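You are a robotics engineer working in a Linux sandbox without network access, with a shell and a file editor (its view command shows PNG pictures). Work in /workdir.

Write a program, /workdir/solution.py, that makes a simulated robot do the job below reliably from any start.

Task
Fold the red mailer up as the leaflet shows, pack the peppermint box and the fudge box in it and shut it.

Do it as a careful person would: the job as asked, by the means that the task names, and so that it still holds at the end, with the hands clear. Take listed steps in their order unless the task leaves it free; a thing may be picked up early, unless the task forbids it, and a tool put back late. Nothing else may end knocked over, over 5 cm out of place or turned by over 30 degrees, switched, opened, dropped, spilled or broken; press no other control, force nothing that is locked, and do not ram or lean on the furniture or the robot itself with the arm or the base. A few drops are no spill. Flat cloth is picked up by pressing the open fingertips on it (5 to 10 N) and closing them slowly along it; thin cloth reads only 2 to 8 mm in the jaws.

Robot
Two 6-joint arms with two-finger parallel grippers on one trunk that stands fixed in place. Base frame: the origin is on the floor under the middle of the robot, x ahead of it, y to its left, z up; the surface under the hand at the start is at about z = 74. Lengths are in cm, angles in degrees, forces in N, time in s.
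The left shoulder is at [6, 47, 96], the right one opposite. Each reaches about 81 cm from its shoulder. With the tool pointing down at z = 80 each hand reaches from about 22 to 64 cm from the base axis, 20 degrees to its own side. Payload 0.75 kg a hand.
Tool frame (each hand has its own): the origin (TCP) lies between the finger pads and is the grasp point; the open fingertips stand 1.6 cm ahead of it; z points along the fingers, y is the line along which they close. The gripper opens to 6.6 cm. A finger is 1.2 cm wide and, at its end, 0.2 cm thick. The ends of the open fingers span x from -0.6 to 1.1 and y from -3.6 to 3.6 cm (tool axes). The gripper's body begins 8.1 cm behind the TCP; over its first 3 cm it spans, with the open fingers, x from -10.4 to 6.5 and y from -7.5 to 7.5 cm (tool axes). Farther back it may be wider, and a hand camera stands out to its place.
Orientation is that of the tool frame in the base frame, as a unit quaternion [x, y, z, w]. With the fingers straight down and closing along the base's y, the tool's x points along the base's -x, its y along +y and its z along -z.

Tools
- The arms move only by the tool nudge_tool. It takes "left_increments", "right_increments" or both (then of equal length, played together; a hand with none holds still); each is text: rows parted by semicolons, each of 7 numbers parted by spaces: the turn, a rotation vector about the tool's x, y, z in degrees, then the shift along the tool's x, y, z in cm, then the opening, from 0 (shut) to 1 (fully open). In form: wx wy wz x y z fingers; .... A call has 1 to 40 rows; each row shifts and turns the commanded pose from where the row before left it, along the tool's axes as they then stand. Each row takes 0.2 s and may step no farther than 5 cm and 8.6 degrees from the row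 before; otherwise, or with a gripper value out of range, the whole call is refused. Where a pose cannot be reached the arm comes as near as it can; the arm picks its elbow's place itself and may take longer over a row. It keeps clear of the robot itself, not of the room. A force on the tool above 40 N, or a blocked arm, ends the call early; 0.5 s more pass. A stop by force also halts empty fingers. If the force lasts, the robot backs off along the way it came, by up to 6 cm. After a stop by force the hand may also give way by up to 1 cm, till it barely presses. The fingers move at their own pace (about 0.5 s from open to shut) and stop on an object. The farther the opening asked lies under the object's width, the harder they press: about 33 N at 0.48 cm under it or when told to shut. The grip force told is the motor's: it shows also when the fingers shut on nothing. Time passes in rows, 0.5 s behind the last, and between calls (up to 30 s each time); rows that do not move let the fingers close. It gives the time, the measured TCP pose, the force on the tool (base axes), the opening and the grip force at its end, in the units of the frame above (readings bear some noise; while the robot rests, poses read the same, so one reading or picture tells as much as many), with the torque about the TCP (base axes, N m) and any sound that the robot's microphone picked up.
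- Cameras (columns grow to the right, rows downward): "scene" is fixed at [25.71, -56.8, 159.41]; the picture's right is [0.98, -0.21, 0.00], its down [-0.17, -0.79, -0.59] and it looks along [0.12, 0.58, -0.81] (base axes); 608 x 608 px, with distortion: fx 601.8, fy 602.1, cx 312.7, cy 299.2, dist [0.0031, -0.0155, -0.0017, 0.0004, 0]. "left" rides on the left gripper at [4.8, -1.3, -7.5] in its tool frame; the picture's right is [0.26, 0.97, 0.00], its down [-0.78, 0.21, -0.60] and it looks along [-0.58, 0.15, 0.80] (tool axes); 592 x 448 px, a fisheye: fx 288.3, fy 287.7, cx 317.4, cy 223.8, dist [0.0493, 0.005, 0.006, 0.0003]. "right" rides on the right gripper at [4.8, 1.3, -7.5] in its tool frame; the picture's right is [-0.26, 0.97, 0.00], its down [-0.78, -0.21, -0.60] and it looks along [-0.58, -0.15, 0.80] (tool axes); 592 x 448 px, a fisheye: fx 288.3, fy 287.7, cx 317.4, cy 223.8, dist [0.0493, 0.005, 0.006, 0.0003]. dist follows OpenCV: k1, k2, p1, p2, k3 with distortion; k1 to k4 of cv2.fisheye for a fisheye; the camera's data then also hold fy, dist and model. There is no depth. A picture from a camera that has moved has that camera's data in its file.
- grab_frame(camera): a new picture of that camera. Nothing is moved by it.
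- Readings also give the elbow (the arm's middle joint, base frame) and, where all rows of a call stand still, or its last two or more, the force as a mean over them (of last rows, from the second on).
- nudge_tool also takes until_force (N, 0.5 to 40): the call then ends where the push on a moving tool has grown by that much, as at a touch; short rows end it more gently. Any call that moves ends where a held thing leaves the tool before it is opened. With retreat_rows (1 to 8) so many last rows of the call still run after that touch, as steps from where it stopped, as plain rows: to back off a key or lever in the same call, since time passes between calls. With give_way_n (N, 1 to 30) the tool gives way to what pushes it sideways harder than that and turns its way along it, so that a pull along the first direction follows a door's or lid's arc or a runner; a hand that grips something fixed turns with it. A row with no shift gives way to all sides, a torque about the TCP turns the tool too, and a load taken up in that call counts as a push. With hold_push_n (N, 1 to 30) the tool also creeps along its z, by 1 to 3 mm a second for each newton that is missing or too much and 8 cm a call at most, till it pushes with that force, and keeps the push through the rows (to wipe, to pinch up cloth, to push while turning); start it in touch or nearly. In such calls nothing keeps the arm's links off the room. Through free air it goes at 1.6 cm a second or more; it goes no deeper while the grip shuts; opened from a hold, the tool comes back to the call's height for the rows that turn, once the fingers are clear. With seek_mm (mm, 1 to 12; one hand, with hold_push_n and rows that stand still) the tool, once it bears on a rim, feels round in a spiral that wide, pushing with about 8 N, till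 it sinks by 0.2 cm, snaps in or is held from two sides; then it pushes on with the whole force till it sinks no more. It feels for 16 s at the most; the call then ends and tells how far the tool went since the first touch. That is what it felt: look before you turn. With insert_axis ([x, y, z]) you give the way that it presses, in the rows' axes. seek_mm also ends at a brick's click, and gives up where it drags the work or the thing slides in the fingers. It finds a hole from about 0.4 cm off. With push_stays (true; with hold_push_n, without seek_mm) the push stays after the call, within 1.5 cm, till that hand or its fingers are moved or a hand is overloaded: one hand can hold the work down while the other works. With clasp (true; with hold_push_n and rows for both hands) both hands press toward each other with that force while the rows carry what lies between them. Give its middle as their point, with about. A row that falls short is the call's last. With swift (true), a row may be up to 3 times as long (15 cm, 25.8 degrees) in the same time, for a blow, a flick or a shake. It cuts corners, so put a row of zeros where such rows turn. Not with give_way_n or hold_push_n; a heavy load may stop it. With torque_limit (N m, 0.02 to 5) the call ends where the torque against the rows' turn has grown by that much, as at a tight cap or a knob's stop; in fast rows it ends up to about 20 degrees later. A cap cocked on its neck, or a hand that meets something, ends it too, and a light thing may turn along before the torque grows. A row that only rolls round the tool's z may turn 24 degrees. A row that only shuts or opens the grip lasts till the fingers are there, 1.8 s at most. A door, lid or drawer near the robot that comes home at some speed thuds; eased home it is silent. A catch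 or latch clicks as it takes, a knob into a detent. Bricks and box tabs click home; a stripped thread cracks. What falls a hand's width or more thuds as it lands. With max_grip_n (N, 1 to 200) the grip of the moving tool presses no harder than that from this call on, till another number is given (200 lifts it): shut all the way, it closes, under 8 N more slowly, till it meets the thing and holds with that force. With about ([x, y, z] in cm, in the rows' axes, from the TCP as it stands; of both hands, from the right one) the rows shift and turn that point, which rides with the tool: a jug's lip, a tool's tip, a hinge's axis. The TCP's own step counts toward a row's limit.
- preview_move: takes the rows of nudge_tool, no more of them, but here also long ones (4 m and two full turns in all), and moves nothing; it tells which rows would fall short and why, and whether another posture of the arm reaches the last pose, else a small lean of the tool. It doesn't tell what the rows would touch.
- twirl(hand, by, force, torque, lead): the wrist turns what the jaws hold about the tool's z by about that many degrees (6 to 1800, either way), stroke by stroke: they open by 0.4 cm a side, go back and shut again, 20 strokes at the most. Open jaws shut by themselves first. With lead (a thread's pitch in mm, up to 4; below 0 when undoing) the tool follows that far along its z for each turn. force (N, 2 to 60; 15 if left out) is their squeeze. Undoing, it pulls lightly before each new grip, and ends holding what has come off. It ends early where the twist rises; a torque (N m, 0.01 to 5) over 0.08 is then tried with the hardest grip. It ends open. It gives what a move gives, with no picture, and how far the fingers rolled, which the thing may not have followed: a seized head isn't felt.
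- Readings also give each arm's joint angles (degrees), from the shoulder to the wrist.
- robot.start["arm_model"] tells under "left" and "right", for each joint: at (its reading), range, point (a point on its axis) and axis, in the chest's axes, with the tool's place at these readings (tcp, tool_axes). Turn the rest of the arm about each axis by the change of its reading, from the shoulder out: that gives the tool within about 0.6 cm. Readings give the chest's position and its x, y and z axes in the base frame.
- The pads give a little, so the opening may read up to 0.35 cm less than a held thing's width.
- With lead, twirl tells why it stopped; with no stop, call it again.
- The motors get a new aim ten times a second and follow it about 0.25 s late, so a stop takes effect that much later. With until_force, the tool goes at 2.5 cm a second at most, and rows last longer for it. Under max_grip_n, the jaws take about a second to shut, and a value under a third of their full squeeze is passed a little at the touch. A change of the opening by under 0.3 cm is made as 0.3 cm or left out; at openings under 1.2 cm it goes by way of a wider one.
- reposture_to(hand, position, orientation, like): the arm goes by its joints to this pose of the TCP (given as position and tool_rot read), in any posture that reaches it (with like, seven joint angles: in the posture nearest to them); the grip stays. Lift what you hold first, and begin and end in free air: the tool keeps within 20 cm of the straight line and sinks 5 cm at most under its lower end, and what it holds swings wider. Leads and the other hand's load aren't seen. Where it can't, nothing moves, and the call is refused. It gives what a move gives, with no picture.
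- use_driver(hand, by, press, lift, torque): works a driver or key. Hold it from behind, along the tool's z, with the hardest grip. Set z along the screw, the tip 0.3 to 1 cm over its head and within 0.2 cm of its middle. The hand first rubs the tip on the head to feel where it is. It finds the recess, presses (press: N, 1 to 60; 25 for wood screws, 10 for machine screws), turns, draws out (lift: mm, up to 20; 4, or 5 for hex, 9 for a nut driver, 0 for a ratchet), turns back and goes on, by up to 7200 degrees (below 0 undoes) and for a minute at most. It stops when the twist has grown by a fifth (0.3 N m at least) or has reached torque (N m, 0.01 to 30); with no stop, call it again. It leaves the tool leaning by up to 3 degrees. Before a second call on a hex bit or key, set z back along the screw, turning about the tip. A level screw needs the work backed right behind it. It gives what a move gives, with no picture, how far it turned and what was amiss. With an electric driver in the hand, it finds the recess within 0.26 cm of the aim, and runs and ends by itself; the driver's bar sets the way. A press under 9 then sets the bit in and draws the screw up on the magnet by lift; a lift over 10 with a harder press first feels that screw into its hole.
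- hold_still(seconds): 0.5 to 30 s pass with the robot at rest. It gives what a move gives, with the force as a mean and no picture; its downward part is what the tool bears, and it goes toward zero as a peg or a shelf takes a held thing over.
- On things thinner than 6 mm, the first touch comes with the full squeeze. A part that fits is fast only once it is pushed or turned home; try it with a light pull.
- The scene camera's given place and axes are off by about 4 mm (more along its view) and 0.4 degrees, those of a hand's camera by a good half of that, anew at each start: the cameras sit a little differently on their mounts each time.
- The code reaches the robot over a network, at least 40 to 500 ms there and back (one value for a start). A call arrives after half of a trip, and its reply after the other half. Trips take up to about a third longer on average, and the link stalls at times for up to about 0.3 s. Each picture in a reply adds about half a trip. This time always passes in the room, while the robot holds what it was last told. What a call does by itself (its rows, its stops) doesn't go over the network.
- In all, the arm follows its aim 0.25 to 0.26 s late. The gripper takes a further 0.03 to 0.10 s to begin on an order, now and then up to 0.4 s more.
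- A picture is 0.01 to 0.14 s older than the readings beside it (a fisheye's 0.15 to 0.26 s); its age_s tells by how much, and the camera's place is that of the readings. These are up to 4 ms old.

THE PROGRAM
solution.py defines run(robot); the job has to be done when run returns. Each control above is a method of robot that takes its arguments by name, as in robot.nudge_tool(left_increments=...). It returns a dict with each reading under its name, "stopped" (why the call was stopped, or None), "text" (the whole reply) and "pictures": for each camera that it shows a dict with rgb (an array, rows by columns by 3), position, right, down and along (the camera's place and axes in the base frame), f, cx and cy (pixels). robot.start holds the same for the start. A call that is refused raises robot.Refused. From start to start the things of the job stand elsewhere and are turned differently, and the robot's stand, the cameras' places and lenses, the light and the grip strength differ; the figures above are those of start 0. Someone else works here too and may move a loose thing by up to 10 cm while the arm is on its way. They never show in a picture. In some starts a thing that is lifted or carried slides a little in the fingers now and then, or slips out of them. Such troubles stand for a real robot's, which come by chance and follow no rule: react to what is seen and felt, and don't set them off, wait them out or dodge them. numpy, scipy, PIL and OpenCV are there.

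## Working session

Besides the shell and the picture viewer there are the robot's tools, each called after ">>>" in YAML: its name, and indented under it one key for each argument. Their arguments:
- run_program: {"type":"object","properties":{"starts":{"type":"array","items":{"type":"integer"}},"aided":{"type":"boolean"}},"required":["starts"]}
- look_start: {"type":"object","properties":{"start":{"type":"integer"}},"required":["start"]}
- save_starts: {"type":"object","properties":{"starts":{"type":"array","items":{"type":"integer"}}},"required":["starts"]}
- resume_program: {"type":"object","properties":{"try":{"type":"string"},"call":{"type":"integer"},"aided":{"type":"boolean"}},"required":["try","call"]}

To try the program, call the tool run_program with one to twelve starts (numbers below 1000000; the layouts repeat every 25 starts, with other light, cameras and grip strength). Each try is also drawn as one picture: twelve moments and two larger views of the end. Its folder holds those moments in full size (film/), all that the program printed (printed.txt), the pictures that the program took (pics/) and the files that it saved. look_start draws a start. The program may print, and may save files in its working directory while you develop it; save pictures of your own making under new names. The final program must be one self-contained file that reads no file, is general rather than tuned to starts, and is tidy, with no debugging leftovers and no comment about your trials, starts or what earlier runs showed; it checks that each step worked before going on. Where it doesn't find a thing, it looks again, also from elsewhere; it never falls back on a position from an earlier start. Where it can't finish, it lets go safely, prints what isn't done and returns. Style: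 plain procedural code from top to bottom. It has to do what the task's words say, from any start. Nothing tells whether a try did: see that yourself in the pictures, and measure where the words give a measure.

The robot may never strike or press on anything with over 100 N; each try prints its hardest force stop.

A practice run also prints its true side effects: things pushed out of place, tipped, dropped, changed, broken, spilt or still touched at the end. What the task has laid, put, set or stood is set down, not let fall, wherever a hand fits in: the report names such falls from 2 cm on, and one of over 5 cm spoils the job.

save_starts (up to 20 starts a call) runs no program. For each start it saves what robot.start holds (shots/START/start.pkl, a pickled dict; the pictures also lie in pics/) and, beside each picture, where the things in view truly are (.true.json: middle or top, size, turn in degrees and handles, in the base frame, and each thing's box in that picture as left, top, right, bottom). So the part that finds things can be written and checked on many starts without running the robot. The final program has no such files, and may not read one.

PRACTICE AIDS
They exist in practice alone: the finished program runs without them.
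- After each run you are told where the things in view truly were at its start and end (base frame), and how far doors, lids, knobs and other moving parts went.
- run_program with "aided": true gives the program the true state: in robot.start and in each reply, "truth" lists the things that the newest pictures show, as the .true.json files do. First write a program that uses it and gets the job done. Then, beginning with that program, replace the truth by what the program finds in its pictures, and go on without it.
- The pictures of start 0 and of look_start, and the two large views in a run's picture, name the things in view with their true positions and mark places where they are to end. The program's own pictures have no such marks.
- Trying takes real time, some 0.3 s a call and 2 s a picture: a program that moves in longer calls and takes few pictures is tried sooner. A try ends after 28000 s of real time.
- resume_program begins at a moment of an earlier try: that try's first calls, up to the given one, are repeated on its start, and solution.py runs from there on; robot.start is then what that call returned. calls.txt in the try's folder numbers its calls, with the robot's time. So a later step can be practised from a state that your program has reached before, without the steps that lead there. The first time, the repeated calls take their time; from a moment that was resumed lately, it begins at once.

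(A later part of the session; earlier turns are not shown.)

>>> run_program:
  starts: [7,0,8,13,16,3,11,22]
  aided: true

```text
start 7: the program ran to its end; ended at 1188 s after 569 calls; force stops 0; side effects: none; picture: runs/063_start7/film.png
truly, at the start (base frame, cm): red mailer middle [35.3, -4.2, 74.1], turned -81.0 degrees; peppermint box middle [45.3, 26.8, 74.8], turned -57.0 degrees; red mailer inside top [35.7, -4.2, 74.3], turned -81.0 degrees; fudge box middle [53.4, -30.3, 74.9], turned 10.0 degrees; red mailer right wall top middle [38.0, -20.5, 74.1], turned to 0.0 degrees (shut 90.0, open 0.0); red mailer right inner wall middle [38.6, -23.9, 74.1], turned to 0.0 degrees (shut 90.0, open 0.0); red mailer right outer wall middle [37.4, -17.1, 74.1], turned to -0.0 degrees (shut 90.0, open 0.0); red mailer right front ear middle [28.7, -17.5, 74.1], turned to -0.0 degrees (shut 90.0, open 0.0); red mailer right back ear middle [45.8, -14.7, 74.1], turned to 0.0 degrees (shut 90.0, open 0.0); red mailer left front ear middle [24.8, 6.2, 74.1], turned to -0.0 degrees (shut 90.0, open 0.0); red mailer left wall top middle [32.6, 12.0, 74.1], turned to 0.0 degrees (shut 90.0, open 0.0); red mailer left outer wall middle [33.2, 8.6, 74.1], turned to -0.0 degrees (shut 90.0, open 0.0); red mailer left inner wall middle [32.0, 15.4, 74.1], turned to 0.0 degrees (shut 90.0, open 0.0); red mailer front wall middle [26.6, -5.7, 74.1], turned to 0.0 degrees (shut 90.0, open 0.0); red mailer left back ear middle [41.9, 9.0, 74.1], turned to 0.0 degrees (shut 90.0, open 0.0); red mailer back wall middle [44.0, -2.8, 74.1], turned to -0.0 degrees (shut 90.0, open 0.0)
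truly, at the end (base frame, cm): red mailer middle [38.4, -0.7, 74.1], turned -90.0 degrees; fudge box middle [40.4, -0.9, 76.9], turned 90.0 degrees; red mailer right wall top middle [38.4, -10.3, 80.5], turned to 80.0 degrees (shut 90.0, open 0.0); red mailer right front ear middle [35.2, -10.2, 77.2], turned to 89.5 degrees (shut 90.0, open 0.0); red mailer left wall top middle [38.5, 8.8, 80.5], turned to 89.5 degrees (shut 90.0, open 0.0); red mailer right outer wall middle [38.4, -10.6, 77.3], turned to 89.6 degrees (shut 90.0, open 0.0); red mailer right inner wall middle [38.4, -9.9, 77.5], turned to 99.3 degrees (shut 90.0, open 0.0); red mailer right lid wing middle [38.5, -9.0, 78.0], turned to 100.3 degrees (shut 90.0, open 0.0); red mailer left outer wall middle [38.5, 9.1, 77.3], turned to 89.6 degrees (shut 90.0, open 0.0); red mailer left inner wall middle [38.5, 8.4, 77.4], turned to 89.9 degrees (shut 90.0, open 0.0); red mailer left lid wing middle [38.6, 7.4, 78.0], turned to 103.1 degrees (shut 90.0, open 0.0); red mailer lid middle [38.5, -0.7, 80.2], turned to 91.0 degrees (shut 90.0, open 0.0); red mailer front wall middle [32.7, -0.7, 77.3], turned to 89.3 degrees (shut 90.0, open 0.0); red mailer tuck flap middle [33.0, -0.7, 77.2], turned to 88.6 degrees (shut 90.0, open 0.0); red mailer back wall middle [44.0, -0.8, 77.3], turned to 91.1 degrees (shut 90.0, open 0.0)
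truly, parts that move: red mailer right wall top turns from 90 (shut) to 0 (open) degrees: 0 at the start, 0 to 84.8 on the way, 80 at the end; red mailer right inner wall turns from 90 (shut) to 0 (open) degrees: 0 at the start, 0 to 110.1 on the way, 99.3 at the end; red mailer right outer wall turns from 90 (shut) to 0 (open) degrees: -0 at the start, -0 to 90.7 on the way, 89.6 at the end; red mailer right front ear turns from 90 (shut) to 0 (open) degrees: -0 at the start, -13.8 to 172 on the way, 89.5 at the end; red mailer right back ear turns from 90 (shut) to 0 (open) degrees: 0 at the start, -0.1 to 172 on the way, 89.5 at the end; red mailer left front ear turns from 90 (shut) to 0 (open) degrees: -0 at the start, -13.8 to 172 on the way, 89.5 at the end; red mailer left wall top turns from 90 (shut) to 0 (open) degrees: 0 at the start, 0 to 98.7 on the way, 89.5 at the end; red mailer left outer wall turns from 90 (shut) to 0 (open) degrees: -0 at the start, -0 to 90.7 on the way, 89.6 at the end

start 0: the program ran to its end; ended at 1176 s after 560 calls; force stops 0; side effects: none; picture: runs/063_start0/film.png
truly, at the start (base frame, cm): red mailer middle [31.7, -3.4, 74.1], turned -98.0 degrees; peppermint box middle [57.1, 24.1, 74.8], turned 10.0 degrees; red mailer inside top [32.1, -3.4, 74.3], turned -98.0 degrees; fudge box middle [39.4, -33.9, 74.9], turned 30.0 degrees; red mailer right outer wall middle [29.8, -16.2, 74.1], turned to -0.0 degrees (shut 90.0, open 0.0); red mailer right wall top middle [29.3, -19.7, 74.1], turned to 0.0 degrees (shut 90.0, open 0.0); red mailer right back ear middle [38.5, -16.5, 74.1], turned to 0.0 degrees (shut 90.0, open 0.0); red mailer right inner wall middle [28.8, -23.1, 74.1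], turned to 0.0 degrees (shut 90.0, open 0.0); red mailer right front ear middle [21.4, -14.0, 74.1], turned to -0.0 degrees (shut 90.0, open 0.0); red mailer back wall middle [40.4, -4.6, 74.1], turned to -0.0 degrees (shut 90.0, open 0.0); red mailer left front ear middle [24.8, 9.7, 74.1], turned to -0.0 degrees (shut 90.0, open 0.0); red mailer left outer wall middle [33.5, 9.5, 74.1], turned to -0.0 degrees (shut 90.0, open 0.0); red mailer front wall middle [23.0, -2.1, 74.1], turned to 0.0 degrees (shut 90.0, open 0.0); red mailer right lid wing middle [47.4, -16.8, 74.1], turned to 0.0 degrees (shut 90.0, open 0.0); red mailer left wall top middle [34.0, 12.9, 74.1], turned to 0.0 degrees (shut 90.0, open 0.0); red mailer left inner wall middle [34.5, 16.3, 74.1], turned to 0.0 degrees (shut 90.0, open 0.0)
truly, at the end (base frame, cm): red mailer middle [37.8, -0.2, 74.1], turned -91.0 degrees; fudge box middle [39.4, -0.7, 76.9], turned 90.0 degrees; red mailer right wall top middle [37.7, -9.7, 80.5], turned to 81.4 degrees (shut 90.0, open 0.0); red mailer left wall top middle [38.0, 9.3, 80.5], turned to 86.5 degrees (shut 90.0, open 0.0); red mailer right front ear middle [34.5, -9.7, 77.2], turned to 89.6 degrees (shut 90.0, open 0.0); red mailer right outer wall middle [37.7, -10.1, 77.3], turned to 89.6 degrees (shut 90.0, open 0.0); red mailer left outer wall middle [38.0, 9.6, 77.3], turned to 89.6 degrees (shut 90.0, open 0.0); red mailer right inner wall middle [37.7, -9.4, 77.5], turned to 97.9 degrees (shut 90.0, open 0.0); red mailer right lid wing middle [37.6, -8.5, 78.6], turned to 100.4 degrees (shut 90.0, open 0.0); red mailer left inner wall middle [38.0, 8.9, 77.4], turned to 92.9 degrees (shut 90.0, open 0.0); red mailer left lid wing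 middle [37.8, 7.9, 78.6], turned to 103.2 degrees (shut 90.0, open 0.0); red mailer right back ear middle [40.8, -9.8, 77.1], turned to 89.6 degrees (shut 90.0, open 0.0); red mailer tuck flap middle [32.5, -0.1, 78.5], turned to 94.5 degrees (shut 90.0, open 0.0); red mailer lid middle [37.9, -0.2, 80.9], turned to 84.7 degrees (shut 90.0, open 0.0); red mailer front wall middle [32.1, -0.1, 77.3], turned to 89.4 degrees (shut 90.0, open 0.0); red mailer back wall middle [43.4, -0.3, 77.3], turned to 90.9 degrees (shut 90.0, open 0.0)
truly, parts that move: red mailer right outer wall turns from 90 (shut) to 0 (open) degrees: -0 at the start, -0 to 90.6 on the way, 89.6 at the end; red mailer right wall top turns from 90 (shut) to 0 (open) degrees: 0 at the start, 0 to 84.9 on the way, 81.4 at the end; red mailer right back ear turns from 90 (shut) to 0 (open) degrees: 0 at the start, -0.1 to 172 on the way, 89.6 at the end; red mailer right inner wall turns from 90 (shut) to 0 (open) degrees: 0 at the start, 0 to 110.3 on the way, 97.9 at the end; red mailer right front ear turns from 90 (shut) to 0 (open) degrees: -0 at the start, -13.9 to 172 on the way, 89.6 at the end; red mailer back wall turns from 90 (shut) to 0 (open) degrees: -0 at the start, -0.1 to 91.9 on the way, 90.9 at the end; red mailer left front ear turns from 90 (shut) to 0 (open) degrees: -0 at the start, -13.9 to 172 on the way, 89.5 at the end; red mailer left outer wall turns from 90 (shut) to 0 (open) degrees: -0 at the start, -0 to 90.5 on the way, 89.6 at the end

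start 8: the program ran to its end; ended at 716 s after 344 calls; force stops 0; side effects: none; picture: runs/063_start8/film.png
truly, at the start (base frame, cm): red mailer middle [33.4, -6.8, 74.1], turned -93.0 degrees; peppermint box middle [28.7, 28.8, 74.8], turned -50.0 degrees; red mailer inside top [33.8, -6.8, 74.3], turned -93.0 degrees; fudge box middle [24.2, -44.9, 74.9], turned -22.0 degrees; red mailer left outer wall middle [34.1, 6.2, 74.1], turned to -0.0 degrees (shut 90.0, open 0.0); red mailer left wall top middle [34.3, 9.7, 74.1], turned to 0.0 degrees (shut 90.0, open 0.0); red mailer left inner wall middle [34.5, 13.1, 74.1], turned to 0.0 degrees (shut 90.0, open 0.0); red mailer left back ear middle [42.7, 4.7, 74.1], turned to 0.0 degrees (shut 90.0, open 0.0); red mailer left front ear middle [25.4, 5.7, 74.1], turned to -0.0 degrees (shut 90.0, open 0.0); red mailer back wall middle [42.2, -7.3, 74.1], turned to -0.0 degrees (shut 90.0, open 0.0); red mailer front wall middle [24.6, -6.3, 74.1], turned to 0.0 degrees (shut 90.0, open 0.0); red mailer left lid wing middle [51.5, 3.2, 74.1], turned to 0.0 degrees (shut 90.0, open 0.0); red mailer right wall top middle [32.4, -23.2, 74.1], turned to 0.0 degrees (shut 90.0, open 0.0); red mailer right inner wall middle [32.2, -26.6, 74.1], turned to 0.0 degrees (shut 90.0, open 0.0); red mailer right outer wall middle [32.6, -19.7, 74.1], turned to -0.0 degrees (shut 90.0, open 0.0); red mailer right back ear middle [41.4, -19.2, 74.1], turned to 0.0 degrees (shut 90.0, open 0.0)
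truly, at the end (base frame, cm): red mailer middle [35.7, 1.2, 74.1], turned -74.0 degrees; peppermint box middle [48.9, 41.3, 74.8], turned -93.0 degrees; red mailer inside top [36.1, 1.3, 74.3], turned -74.0 degrees; fudge box middle [48.1, -42.4, 74.9], turned 87.0 degrees; red mailer left inner wall middle [30.3, 20.4, 74.3], turned to 0.2 degrees (shut 90.0, open 0.0); red mailer left wall top middle [31.2, 17.1, 74.2], turned to 1.0 degrees (shut 90.0, open 0.0); red mailer left lid wing middle [46.6, 15.7, 82.1], turned to 0.8 degrees (shut 90.0, open 0.0); red mailer left front ear middle [26.6, 11.1, 77.1], turned to -1.0 degrees (shut 90.0, open 0.0); red mailer left outer wall middle [32.2, 13.7, 74.2], turned to 0.2 degrees (shut 90.0, open 0.0); red mailer left back ear middle [39.1, 12.2, 78.0], turned to 86.1 degrees (shut 90.0, open 0.0); red mailer right wall top middle [39.5, -12.0, 79.4], turned to 39.1 degrees (shut 90.0, open 0.0); red mailer right inner wall middle [38.7, -9.3, 81.0], turned to 66.7 degrees (shut 90.0, open 0.0); red mailer right front ear middle [34.9, -9.0, 77.5], turned to 87.8 degrees (shut 90.0, open 0.0); red mailer right outer wall middle [39.0, -10.2, 76.6], turned to 51.6 degrees (shut 90.0, open 0.0); red mailer right back ear middle [44.3, -6.3, 78.0], turned to 89.5 degrees (shut 90.0, open 0.0); red mailer lid middle [49.6, 5.1, 82.1], turned to 0.1 degrees (shut 90.0, open 0.0)
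truly, parts that move: red mailer left outer wall turns from 90 (shut) to 0 (open) degrees: -0 at the start, -0 to 2.4 on the way, 0.2 at the end; red mailer left wall top turns from 90 (shut) to 0 (open) degrees: 0 at the start, 0 to 1.3 on the way, 1 at the end; red mailer left inner wall turns from 90 (shut) to 0 (open) degrees: 0 at the start, 0 to 0.2 on the way, 0.2 at the end; red mailer left back ear turns from 90 (shut) to 0 (open) degrees: 0 at the start, 0 to 172 on the way, 86.1 at the end; red mailer left front ear turns from 90 (shut) to 0 (open) degrees: -0 at the start, -10.2 to 0.3 on the way, -1 at the end; red mailer back wall turns from 90 (shut) to 0 (open) degrees: -0 at the start, -0.3 to 92.4 on the way, 42.1 at the end; red mailer front wall turns from 90 (shut) to 0 (open) degrees: 0 at the start, 0 to 141.3 on the way, 82.2 at the end; red mailer left lid wing turns from 90 (shut) to 0 (open) degrees: 0 at the start, 0 to 1 on the way, 0.8 at the end
Hindered: the right arm cannot take the posture needed.
Hindered: the right arm cannot take the posture needed.
Hindered: the right arm cannot take the posture needed.
Hindered: the right arm cannot take the posture needed.
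Hindered: the right arm cannot take the posture needed.
Hindered: the right arm cannot take the posture needed.
Hindered: the right arm cannot take the posture needed.
Hindered: the right arm cannot take the posture needed.
Hindered: the right arm cannot take the posture needed.
Hindered: the right arm cannot take the posture needed.

start 13: the program ran to its end; ended at 1083 s after 572 calls; force stops 0; side effects: none; picture: runs/063_start13/film.png
truly, at the start (base frame, cm): red mailer middle [30.1, 7.6, 74.1], turned -51.0 degrees; peppermint box middle [34.8, 46.8, 74.8], turned -135.0 degrees; red mailer inside top [30.4, 7.9, 74.3], turned -51.0 degrees; fudge box middle [29.4, -29.9, 74.9], turned -11.0 degrees; red mailer left lid wing middle [36.8, 27.2, 74.1], turned to 0.0 degrees (shut 90.0, open 0.0); red mailer left back ear middle [29.4, 22.4, 74.1], turned to 0.0 degrees (shut 90.0, open 0.0); red mailer lid middle [43.7, 18.6, 74.1], turned to -0.0 degrees (shut 90.0, open 0.0); red mailer tuck flap middle [50.2, 23.7, 74.1], turned to -0.0 degrees (shut 90.0, open 0.0); red mailer back wall middle [37.0, 13.2, 74.1], turned to -0.0 degrees (shut 90.0, open 0.0); red mailer left outer wall middle [22.0, 17.8, 74.1], turned to -0.0 degrees (shut 90.0, open 0.0); red mailer right front ear middle [30.9, -7.1, 74.1], turned to -0.0 degrees (shut 90.0, open 0.0); red mailer left wall top middle [19.8, 20.5, 74.1], turned to 0.0 degrees (shut 90.0, open 0.0); red mailer front wall middle [23.3, 2.1, 74.1], turned to 0.0 degrees (shut 90.0, open 0.0); red mailer left inner wall middle [17.6, 23.2, 74.1], turned to 0.0 degrees (shut 90.0, open 0.0); red mailer right outer wall middle [38.3, -2.5, 74.1], turned to -0.0 degrees (shut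 90.0, open 0.0); red mailer right wall top middle [40.4, -5.2, 74.1], turned to 0.0 degrees (shut 90.0, open 0.0)
truly, at the end (base frame, cm): red mailer middle [37.7, -1.3, 74.1], turned -94.0 degrees; fudge box middle [39.6, -1.5, 76.9], turned 87.0 degrees; red mailer right wall top middle [37.1, -10.8, 80.5], turned to 80.0 degrees (shut 90.0, open 0.0); red mailer right front ear middle [33.9, -10.5, 77.2], turned to 89.7 degrees (shut 90.0, open 0.0); red mailer left wall top middle [38.4, 8.2, 80.5], turned to 81.9 degrees (shut 90.0, open 0.0); red mailer right outer wall middle [37.0, -11.1, 77.3], turned to 89.7 degrees (shut 90.0, open 0.0); red mailer right lid wing middle [37.0, -9.6, 78.6], turned to 99.4 degrees (shut 90.0, open 0.0); red mailer right inner wall middle [37.1, -10.4, 77.5], turned to 99.2 degrees (shut 90.0, open 0.0); red mailer left outer wall middle [38.4, 8.5, 77.3], turned to 89.6 degrees (shut 90.0, open 0.0); red mailer right back ear middle [40.2, -11.0, 77.1], turned to 89.6 degrees (shut 90.0, open 0.0); red mailer left inner wall middle [38.4, 7.8, 77.4], turned to 97.4 degrees (shut 90.0, open 0.0); red mailer left lid wing middle [38.2, 6.9, 78.7], turned to 103.1 degrees (shut 90.0, open 0.0); red mailer lid middle [37.8, -1.3, 80.9], turned to 84.2 degrees (shut 90.0, open 0.0); red mailer tuck flap middle [32.4, -0.9, 78.6], turned to 94.9 degrees (shut 90.0, open 0.0); red mailer front wall middle [32.1, -0.9, 77.3], turned to 89.4 degrees (shut 90.0, open 0.0); red mailer back wall middle [43.3, -1.7, 77.3], turned to 90.9 degrees (shut 90.0, open 0.0)
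truly, parts that move: red mailer left lid wing turns from 90 (shut) to 0 (open) degrees: 0 at the start, -5.8 to 172 on the way, 103.1 at the end; red mailer left back ear turns from 90 (shut) to 0 (open) degrees: 0 at the start, 0 to 172 on the way, 89.5 at the end; red mailer lid turns from 90 (shut) to 0 (open) degrees: -0 at the start, -2.7 to 91.5 on the way, 84.2 at the end; red mailer tuck flap turns from 90 (shut) to 0 (open) degrees: -0 at the start, -0.5 to 140.9 on the way, 94.9 at the end; red mailer back wall turns from 90 (shut) to 0 (open) degrees: -0 at the start, -0.2 to 91.7 on the way, 90.9 at the end; red mailer left outer wall turns from 90 (shut) to 0 (open) degrees: -0 at the start, -0 to 90.6 on the way, 89.6 at the end; red mailer right front ear turns from 90 (shut) to 0 (open) degrees: -0 at the start, -11.5 to 172 on the way, 89.7 at the end; red mailer left wall top turns from 90 (shut) to 0 (open) degrees: 0 at the start, 0 to 98.8 on the way, 81.9 at the end

start 16: the program ran to its end; ended at 1079 s after 578 calls; force stops 0; side effects: none; picture: runs/063_start16/film.png
truly, at the start (base frame, cm): red mailer middle [32.5, -5.1, 74.1], turned -118.0 degrees; peppermint box middle [49.8, 25.4, 74.8], turned 111.0 degrees; red mailer inside top [32.9, -5.3, 74.3], turned -118.0 degrees; fudge box middle [46.8, -32.9, 74.9], turned -81.0 degrees; red mailer left front ear middle [30.5, 9.6, 74.1], turned to -0.0 degrees (shut 90.0, open 0.0); red mailer right lid wing middle [42.7, -23.0, 74.1], turned to 0.0 degrees (shut 90.0, open 0.0); red mailer left outer wall middle [38.6, 6.4, 74.1], turned to -0.0 degrees (shut 90.0, open 0.0); red mailer left wall top middle [40.3, 9.5, 74.1], turned to 0.0 degrees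 (shut 90.0, open 0.0); red mailer right back ear middle [34.5, -19.7, 74.1], turned to 0.0 degrees (shut 90.0, open 0.0); red mailer left inner wall middle [41.9, 12.5, 74.1], turned to 0.0 degrees (shut 90.0, open 0.0); red mailer front wall middle [24.8, -0.9, 74.1], turned to 0.0 degrees (shut 90.0, open 0.0); red mailer lid middle [47.9, -13.3, 74.1], turned to -0.0 degrees (shut 90.0, open 0.0); red mailer left back ear middle [45.8, 1.4, 74.1], turned to 0.0 degrees (shut 90.0, open 0.0); red mailer right outer wall middle [26.4, -16.5, 74.1], turned to -0.0 degrees (shut 90.0, open 0.0); red mailer back wall middle [40.3, -9.2, 74.1], turned to -0.0 degrees (shut 90.0, open 0.0); red mailer right wall top middle [24.7, -19.6, 74.1], turned to 0.0 degrees (shut 90.0, open 0.0)
truly, at the end (base frame, cm): red mailer middle [37.1, 0.5, 74.1], turned -90.0 degrees; fudge box middle [39.2, 0.8, 76.9], turned -90.0 degrees; red mailer right wall top middle [37.1, -9.1, 80.5], turned to 82.1 degrees (shut 90.0, open 0.0); red mailer left wall top middle [37.1, 10.0, 80.5], turned to 86.3 degrees (shut 90.0, open 0.0); red mailer right outer wall middle [37.1, -9.4, 77.3], turned to 89.6 degrees (shut 90.0, open 0.0); red mailer right inner wall middle [37.1, -8.7, 77.4], turned to 97.2 degrees (shut 90.0, open 0.0); red mailer right lid wing middle [37.0, -7.9, 78.5], turned to 99.3 degrees (shut 90.0, open 0.0); red mailer left outer wall middle [37.1, 10.3, 77.3], turned to 89.6 degrees (shut 90.0, open 0.0); red mailer left lid wing middle [37.0, 8.6, 78.5], turned to 103.1 degrees (shut 90.0, open 0.0); red mailer right back ear middle [40.2, -9.1, 77.1], turned to 89.5 degrees (shut 90.0, open 0.0); red mailer lid middle [37.2, 0.5, 80.7], turned to 86.0 degrees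 (shut 90.0, open 0.0); red mailer tuck flap middle [31.7, 0.4, 78.2], turned to 93.4 degrees (shut 90.0, open 0.0); red mailer front wall middle [31.4, 0.4, 77.3], turned to 89.4 degrees (shut 90.0, open 0.0); red mailer back wall middle [42.7, 0.5, 77.3], turned to 90.9 degrees (shut 90.0, open 0.0)
truly, parts that move: red mailer left front ear turns from 90 (shut) to 0 (open) degrees: -0 at the start, -11.3 to 172 on the way, 89.5 at the end; red mailer right lid wing turns from 90 (shut) to 0 (open) degrees: 0 at the start, 0 to 172 on the way, 99.3 at the end; red mailer left outer wall turns from 90 (shut) to 0 (open) degrees: -0 at the start, -0 to 90.5 on the way, 89.6 at the end; red mailer left wall top turns from 90 (shut) to 0 (open) degrees: 0 at the start, 0 to 99 on the way, 86.3 at the end; red mailer right back ear turns from 90 (shut) to 0 (open) degrees: 0 at the start, -0.1 to 172 on the way, 89.5 at the end; red mailer left inner wall turns from 90 (shut) to 0 (open) degrees: 0 at the start, 0 to 108.5 on the way, 93 at the end; red mailer front wall turns from 90 (shut) to 0 (open) degrees: 0 at the start, 0 to 141.8 on the way, 89.4 at the end; red mailer lid turns from 90 (shut) to 0 (open) degrees: -0 at the start, -1.4 to 91.5 on the way, 86 at the end

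start 3: the program ran to its end; ended at 1102 s after 593 calls; force stops 0; side effects: none; picture: runs/063_start3/film.png
truly, at the start (base frame, cm): red mailer middle [34.1, 1.4, 74.1], turned -66.0 degrees; peppermint box middle [46.4, 27.3, 74.8], turned 42.0 degrees; red mailer inside top [34.5, 1.5, 74.3], turned -66.0 degrees; fudge box middle [35.1, -32.0, 74.9], turned -132.0 degrees; red mailer left outer wall middle [28.8, 13.2, 74.1], turned to -0.0 degrees (shut 90.0, open 0.0); red mailer left back ear middle [37.1, 15.9, 74.1], turned to 0.0 degrees (shut 90.0, open 0.0); red mailer left wall top middle [27.3, 16.4, 74.1], turned to 0.0 degrees (shut 90.0, open 0.0); red mailer left inner wall middle [25.9, 19.5, 74.1], turned to 0.0 degrees (shut 90.0, open 0.0); red mailer left front ear middle [21.3, 8.7, 74.1], turned to -0.0 degrees (shut 90.0, open 0.0); red mailer back wall middle [42.2, 5.0, 74.1], turned to -0.0 degrees (shut 90.0, open 0.0); red mailer right front ear middle [31.2, -13.1, 74.1], turned to -0.0 degrees (shut 90.0, open 0.0); red mailer left lid wing middle [45.5, 18.6, 74.1], turned to 0.0 degrees (shut 90.0, open 0.0); red mailer right outer wall middle [39.5, -10.5, 74.1], turned to -0.0 degrees (shut 90.0, open 0.0); red mailer right wall top middle [40.9, -13.6, 74.1], turned to 0.0 degrees (shut 90.0, open 0.0); red mailer front wall middle [26.1, -2.2, 74.1], turned to 0.0 degrees (shut 90.0, open 0.0); red mailer right inner wall middle [42.3, -16.8, 74.1], turned to 0.0 degrees (shut 90.0, open 0.0)
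truly, at the end (base frame, cm): red mailer middle [38.6, 0.7, 74.1], turned -91.0 degrees; fudge box middle [40.2, 0.3, 76.9], turned -91.0 degrees; red mailer right wall top middle [38.4, -8.9, 80.5], turned to 78.1 degrees (shut 90.0, open 0.0); red mailer left wall top middle [38.9, 10.2, 80.5], turned to 86.4 degrees (shut 90.0, open 0.0); red mailer right front ear middle [35.2, -8.8, 77.2], turned to 89.5 degrees (shut 90.0, open 0.0); red mailer right outer wall middle [38.4, -9.2, 77.3], turned to 89.7 degrees (shut 90.0, open 0.0); red mailer right inner wall middle [38.4, -8.5, 77.5], turned to 101.1 degrees (shut 90.0, open 0.0); red mailer left outer wall middle [38.9, 10.5, 77.3], turned to 89.6 degrees (shut 90.0, open 0.0); red mailer right lid wing middle [38.5, -7.6, 77.9], turned to 100.2 degrees (shut 90.0, open 0.0); red mailer left inner wall middle [38.8, 9.8, 77.4], turned to 92.9 degrees (shut 90.0, open 0.0); red mailer right back ear middle [41.5, -8.9, 77.1], turned to 89.5 degrees (shut 90.0, open 0.0); red mailer left lid wing middle [38.9, 8.8, 78.0], turned to 103.1 degrees (shut 90.0, open 0.0); red mailer lid middle [38.7, 0.6, 80.2], turned to 91.2 degrees (shut 90.0, open 0.0); red mailer front wall middle [32.9, 0.8, 77.3], turned to 89.3 degrees (shut 90.0, open 0.0); red mailer tuck flap middle [33.2, 0.8, 77.2], turned to 88.4 degrees (shut 90.0, open 0.0); red mailer back wall middle [44.2, 0.5, 77.3], turned to 91.1 degrees (shut 90.0, open 0.0)
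truly, parts that move: red mailer left outer wall turns from 90 (shut) to 0 (open) degrees: -0 at the start, -0 to 90.6 on the way, 89.6 at the end; red mailer left back ear turns from 90 (shut) to 0 (open) degrees: 0 at the start, 0 to 172 on the way, 89.6 at the end; red mailer left wall top turns from 90 (shut) to 0 (open) degrees: 0 at the start, 0 to 98.5 on the way, 86.4 at the end; red mailer left inner wall turns from 90 (shut) to 0 (open) degrees: 0 at the start, 0 to 109.8 on the way, 92.9 at the end; red mailer left front ear turns from 90 (shut) to 0 (open) degrees: -0 at the start, -13.8 to 172 on the way, 89.5 at the end; red mailer back wall turns from 90 (shut) to 0 (open) degrees: -0 at the start, -0.2 to 91.1 on the way, 91.1 at the end; red mailer right front ear turns from 90 (shut) to 0 (open) degrees: -0 at the start, -13.8 to 172 on the way, 89.5 at the end; red mailer left lid wing turns from 90 (shut) to 0 (open) degrees: 0 at the start, -3.1 to 172 on the way, 103.1 at the end

start 11: the program ran to its end; ended at 723 s after 377 calls; force stops 0; side effects: none; picture: runs/063_start11/film.png
truly, at the start (base frame, cm): red mailer middle [36.5, -3.1, 74.1], turned -84.0 degrees; peppermint box middle [37.0, 24.2, 74.8], turned -179.0 degrees; red mailer inside top [36.9, -3.1, 74.3], turned -84.0 degrees; fudge box middle [53.1, -33.5, 74.9], turned 152.0 degrees; red mailer right wall top middle [38.2, -19.5, 74.1], turned to 0.0 degrees (shut 90.0, open 0.0); red mailer right inner wall middle [38.5, -22.9, 74.1], turned to 0.0 degrees (shut 90.0, open 0.0); red mailer right outer wall middle [37.8, -16.0, 74.1], turned to -0.0 degrees (shut 90.0, open 0.0); red mailer right front ear middle [29.1, -15.9, 74.1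], turned to -0.0 degrees (shut 90.0, open 0.0); red mailer left outer wall middle [35.2, 9.8, 74.1], turned to -0.0 degrees (shut 90.0, open 0.0); red mailer left wall top middle [34.9, 13.3, 74.1], turned to 0.0 degrees (shut 90.0, open 0.0); red mailer left inner wall middle [34.6, 16.7, 74.1], turned to 0.0 degrees (shut 90.0, open 0.0); red mailer right back ear middle [46.4, -14.2, 74.1], turned to 0.0 degrees (shut 90.0, open 0.0); red mailer left front ear middle [26.7, 8.0, 74.1], turned to -0.0 degrees (shut 90.0, open 0.0); red mailer left back ear middle [44.0, 9.7, 74.1], turned to 0.0 degrees (shut 90.0, open 0.0); red mailer front wall middle [27.8, -4.0, 74.1], turned to 0.0 degrees (shut 90.0, open 0.0); red mailer back wall middle [45.3, -2.2, 74.1], turned to -0.0 degrees (shut 90.0, open 0.0)
truly, at the end (base frame, cm): red mailer middle [37.6, 0.8, 74.2], turned -71.0 degrees; peppermint box middle [49.9, 41.3, 74.8], turned 96.0 degrees; red mailer inside top [38.0, 0.9, 74.3], turned -71.0 degrees; fudge box middle [53.1, -33.5, 74.9], turned 152.0 degrees; red mailer left inner wall middle [31.1, 19.6, 74.3], turned to 0.6 degrees (shut 90.0, open 0.0); red mailer left wall top middle [32.2, 16.4, 74.2], turned to -0.2 degrees (shut 90.0, open 0.0); red mailer left lid wing middle [47.6, 15.9, 82.1], turned to 1.0 degrees (shut 90.0, open 0.0); red mailer left front ear middle [27.9, 10.1, 77.1], turned to -0.9 degrees (shut 90.0, open 0.0); red mailer left back ear middle [40.3, 12.0, 78.0], turned to 83.9 degrees (shut 90.0, open 0.0); red mailer left outer wall middle [33.4, 13.1, 74.2], turned to 0.5 degrees (shut 90.0, open 0.0); red mailer right wall top middle [42.2, -12.3, 79.4], turned to 27.2 degrees (shut 90.0, open 0.0); red mailer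 right inner wall middle [41.3, -9.8, 81.3], turned to 70.5 degrees (shut 90.0, open 0.0); red mailer right front ear middle [37.4, -9.4, 77.5], turned to 89.4 degrees (shut 90.0, open 0.0); red mailer right outer wall middle [41.5, -10.4, 76.6], turned to 51.5 degrees (shut 90.0, open 0.0); red mailer lid middle [51.3, 5.5, 82.0], turned to 0.1 degrees (shut 90.0, open 0.0); red mailer right back ear middle [46.6, -6.2, 78.0], turned to 89.5 degrees (shut 90.0, open 0.0)
truly, parts that move: red mailer right wall top turns from 90 (shut) to 0 (open) degrees: 0 at the start, 0 to 68 on the way, 27.2 at the end; red mailer right inner wall turns from 90 (shut) to 0 (open) degrees: 0 at the start, 0 to 120.7 on the way, 70.5 at the end; red mailer right outer wall turns from 90 (shut) to 0 (open) degrees: -0 at the start, -0 to 90.6 on the way, 51.5 at the end; red mailer right front ear turns from 90 (shut) to 0 (open) degrees: -0 at the start, -9.3 to 172 on the way, 89.4 at the end; red mailer left outer wall turns from 90 (shut) to 0 (open) degrees: -0 at the start, -0 to 2.6 on the way, 0.5 at the end; red mailer left wall top turns from 90 (shut) to 0 (open) degrees: 0 at the start, -0.3 to 7.8 on the way, -0.2 at the end; red mailer left inner wall turns from 90 (shut) to 0 (open) degrees: 0 at the start, 0 to 3.2 on the way, 0.6 at the end; red mailer right back ear turns from 90 (shut) to 0 (open) degrees: 0 at the start, -0.1 to 172 on the way, 89.5 at the end
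Hindered: the right arm cannot take the posture needed.
Hindered: the right arm cannot take the posture needed.
Hindered: the right arm cannot take the posture needed.
Hindered: the right arm cannot take the posture needed.
Hindered: the right arm cannot take the posture needed.
Hindered: the right arm cannot take the posture needed.
Hindered: the right arm cannot take the posture needed.
Hindered: the right arm cannot take the posture needed.

start 22: the program ran to its end; ended at 598 s after 265 calls; force stops 0; side effects: none; picture: runs/063_start22/film.png
truly, at the start (base frame, cm): red mailer middle [37.0, 1.9, 74.1], turned -124.0 degrees; peppermint box middle [44.7, 35.5, 74.8], turned 37.0 degrees; red mailer inside top [37.4, 1.7, 74.3], turned -124.0 degrees; fudge box middle [35.9, -36.9, 74.9], turned -146.0 degrees; red mailer left front ear middle [36.5, 16.7, 74.1], turned to -0.0 degrees (shut 90.0, open 0.0); red mailer left wall top middle [46.2, 15.6, 74.1], turned to 0.0 degrees (shut 90.0, open 0.0); red mailer left outer wall middle [44.3, 12.7, 74.1], turned to -0.0 degrees (shut 90.0, open 0.0); red mailer left inner wall middle [48.2, 18.4, 74.1], turned to 0.0 degrees (shut 90.0, open 0.0); red mailer front wall middle [29.8, 6.8, 74.1], turned to 0.0 degrees (shut 90.0, open 0.0); red mailer right wall top middle [27.8, -11.8, 74.1], turned to 0.0 degrees (shut 90.0, open 0.0); red mailer right back ear middle [37.5, -12.9, 74.1], turned to 0.0 degrees (shut 90.0, open 0.0); red mailer right inner wall middle [25.9, -14.6, 74.1], turned to 0.0 degrees (shut 90.0, open 0.0); red mailer right outer wall middle [29.8, -8.9, 74.1], turned to -0.0 degrees (shut 90.0, open 0.0); red mailer left back ear middle [50.9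, 7.0, 74.1], turned to 0.0 degrees (shut 90.0, open 0.0); red mailer right lid wing middle [45.4, -17.0, 74.1], turned to 0.0 degrees (shut 90.0, open 0.0); red mailer right front ear middle [23.1, -3.2, 74.1], turned to -0.0 degrees (shut 90.0, open 0.0)
truly, at the end (base frame, cm): red mailer middle [34.4, 2.4, 77.2], turned -82.0 degrees; peppermint box middle [48.7, 41.5, 74.8], turned -124.0 degrees; red mailer inside top [34.9, 2.4, 77.1], turned -82.0 degrees; fudge box middle [48.4, -41.8, 74.9], turned -125.0 degrees; red mailer left inner wall middle [31.8, 22.1, 77.3], turned to 1.0 degrees (shut 90.0, open 0.0); red mailer left front ear middle [29.0, 13.7, 83.0], turned to -1.1 degrees (shut 90.0, open 0.0); red mailer left wall top middle [32.2, 18.7, 77.2], turned to 0.9 degrees (shut 90.0, open 0.0); red mailer left outer wall middle [32.7, 15.2, 77.2], turned to 0.5 degrees (shut 90.0, open 0.0); red mailer right inner wall middle [37.2, -17.4, 77.2], turned to -0.0 degrees (shut 90.0, open 0.0); red mailer right wall top middle [36.7, -14.0, 77.2], turned to -0.0 degrees (shut 90.0, open 0.0); red mailer right front ear middle [34.3, -8.1, 82.2], turned to 71.0 degrees (shut 90.0, open 0.0); red mailer right outer wall middle [36.2, -10.5, 77.2], turned to 0.0 degrees (shut 90.0, open 0.0); red mailer left back ear middle [40.9, 12.4, 76.7], turned to 99.7 degrees (shut 90.0, open 0.0); red mailer front wall middle [30.7, 1.8, 83.1], turned to 77.4 degrees (shut 90.0, open 0.0); red mailer left lid wing middle [49.4, 15.6, 74.2], turned to 0.8 degrees (shut 90.0, open 0.0); red mailer right back ear middle [43.5, -6.0, 76.7], turned to 88.9 degrees (shut 90.0, open 0.0)
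truly, parts that move: red mailer left front ear turns from 90 (shut) to 0 (open) degrees: -0 at the start, -8.9 to 0.5 on the way, -1.1 at the end; red mailer left wall top turns from 90 (shut) to 0 (open) degrees: 0 at the start, 0 to 4.5 on the way, 0.9 at the end; red mailer left outer wall turns from 90 (shut) to 0 (open) degrees: -0 at the start, -0 to 2.6 on the way, 0.5 at the end; red mailer left inner wall turns from 90 (shut) to 0 (open) degrees: 0 at the start, 0 to 3.4 on the way, 1 at the end; red mailer front wall turns from 90 (shut) to 0 (open) degrees: 0 at the start, 0 to 140.7 on the way, 77.4 at the end; red mailer right wall top turns from 90 (shut) to 0 (open) degrees: 0 at the start, 0 to 0 on the way, -0 at the end; red mailer right back ear turns from 90 (shut) to 0 (open) degrees: 0 at the start, 0 to 172 on the way, 88.9 at the end; red mailer right inner wall turns from 90 (shut) to 0 (open) degrees: 0 at the start, 0 to 0 on the way, -0 at the end
```

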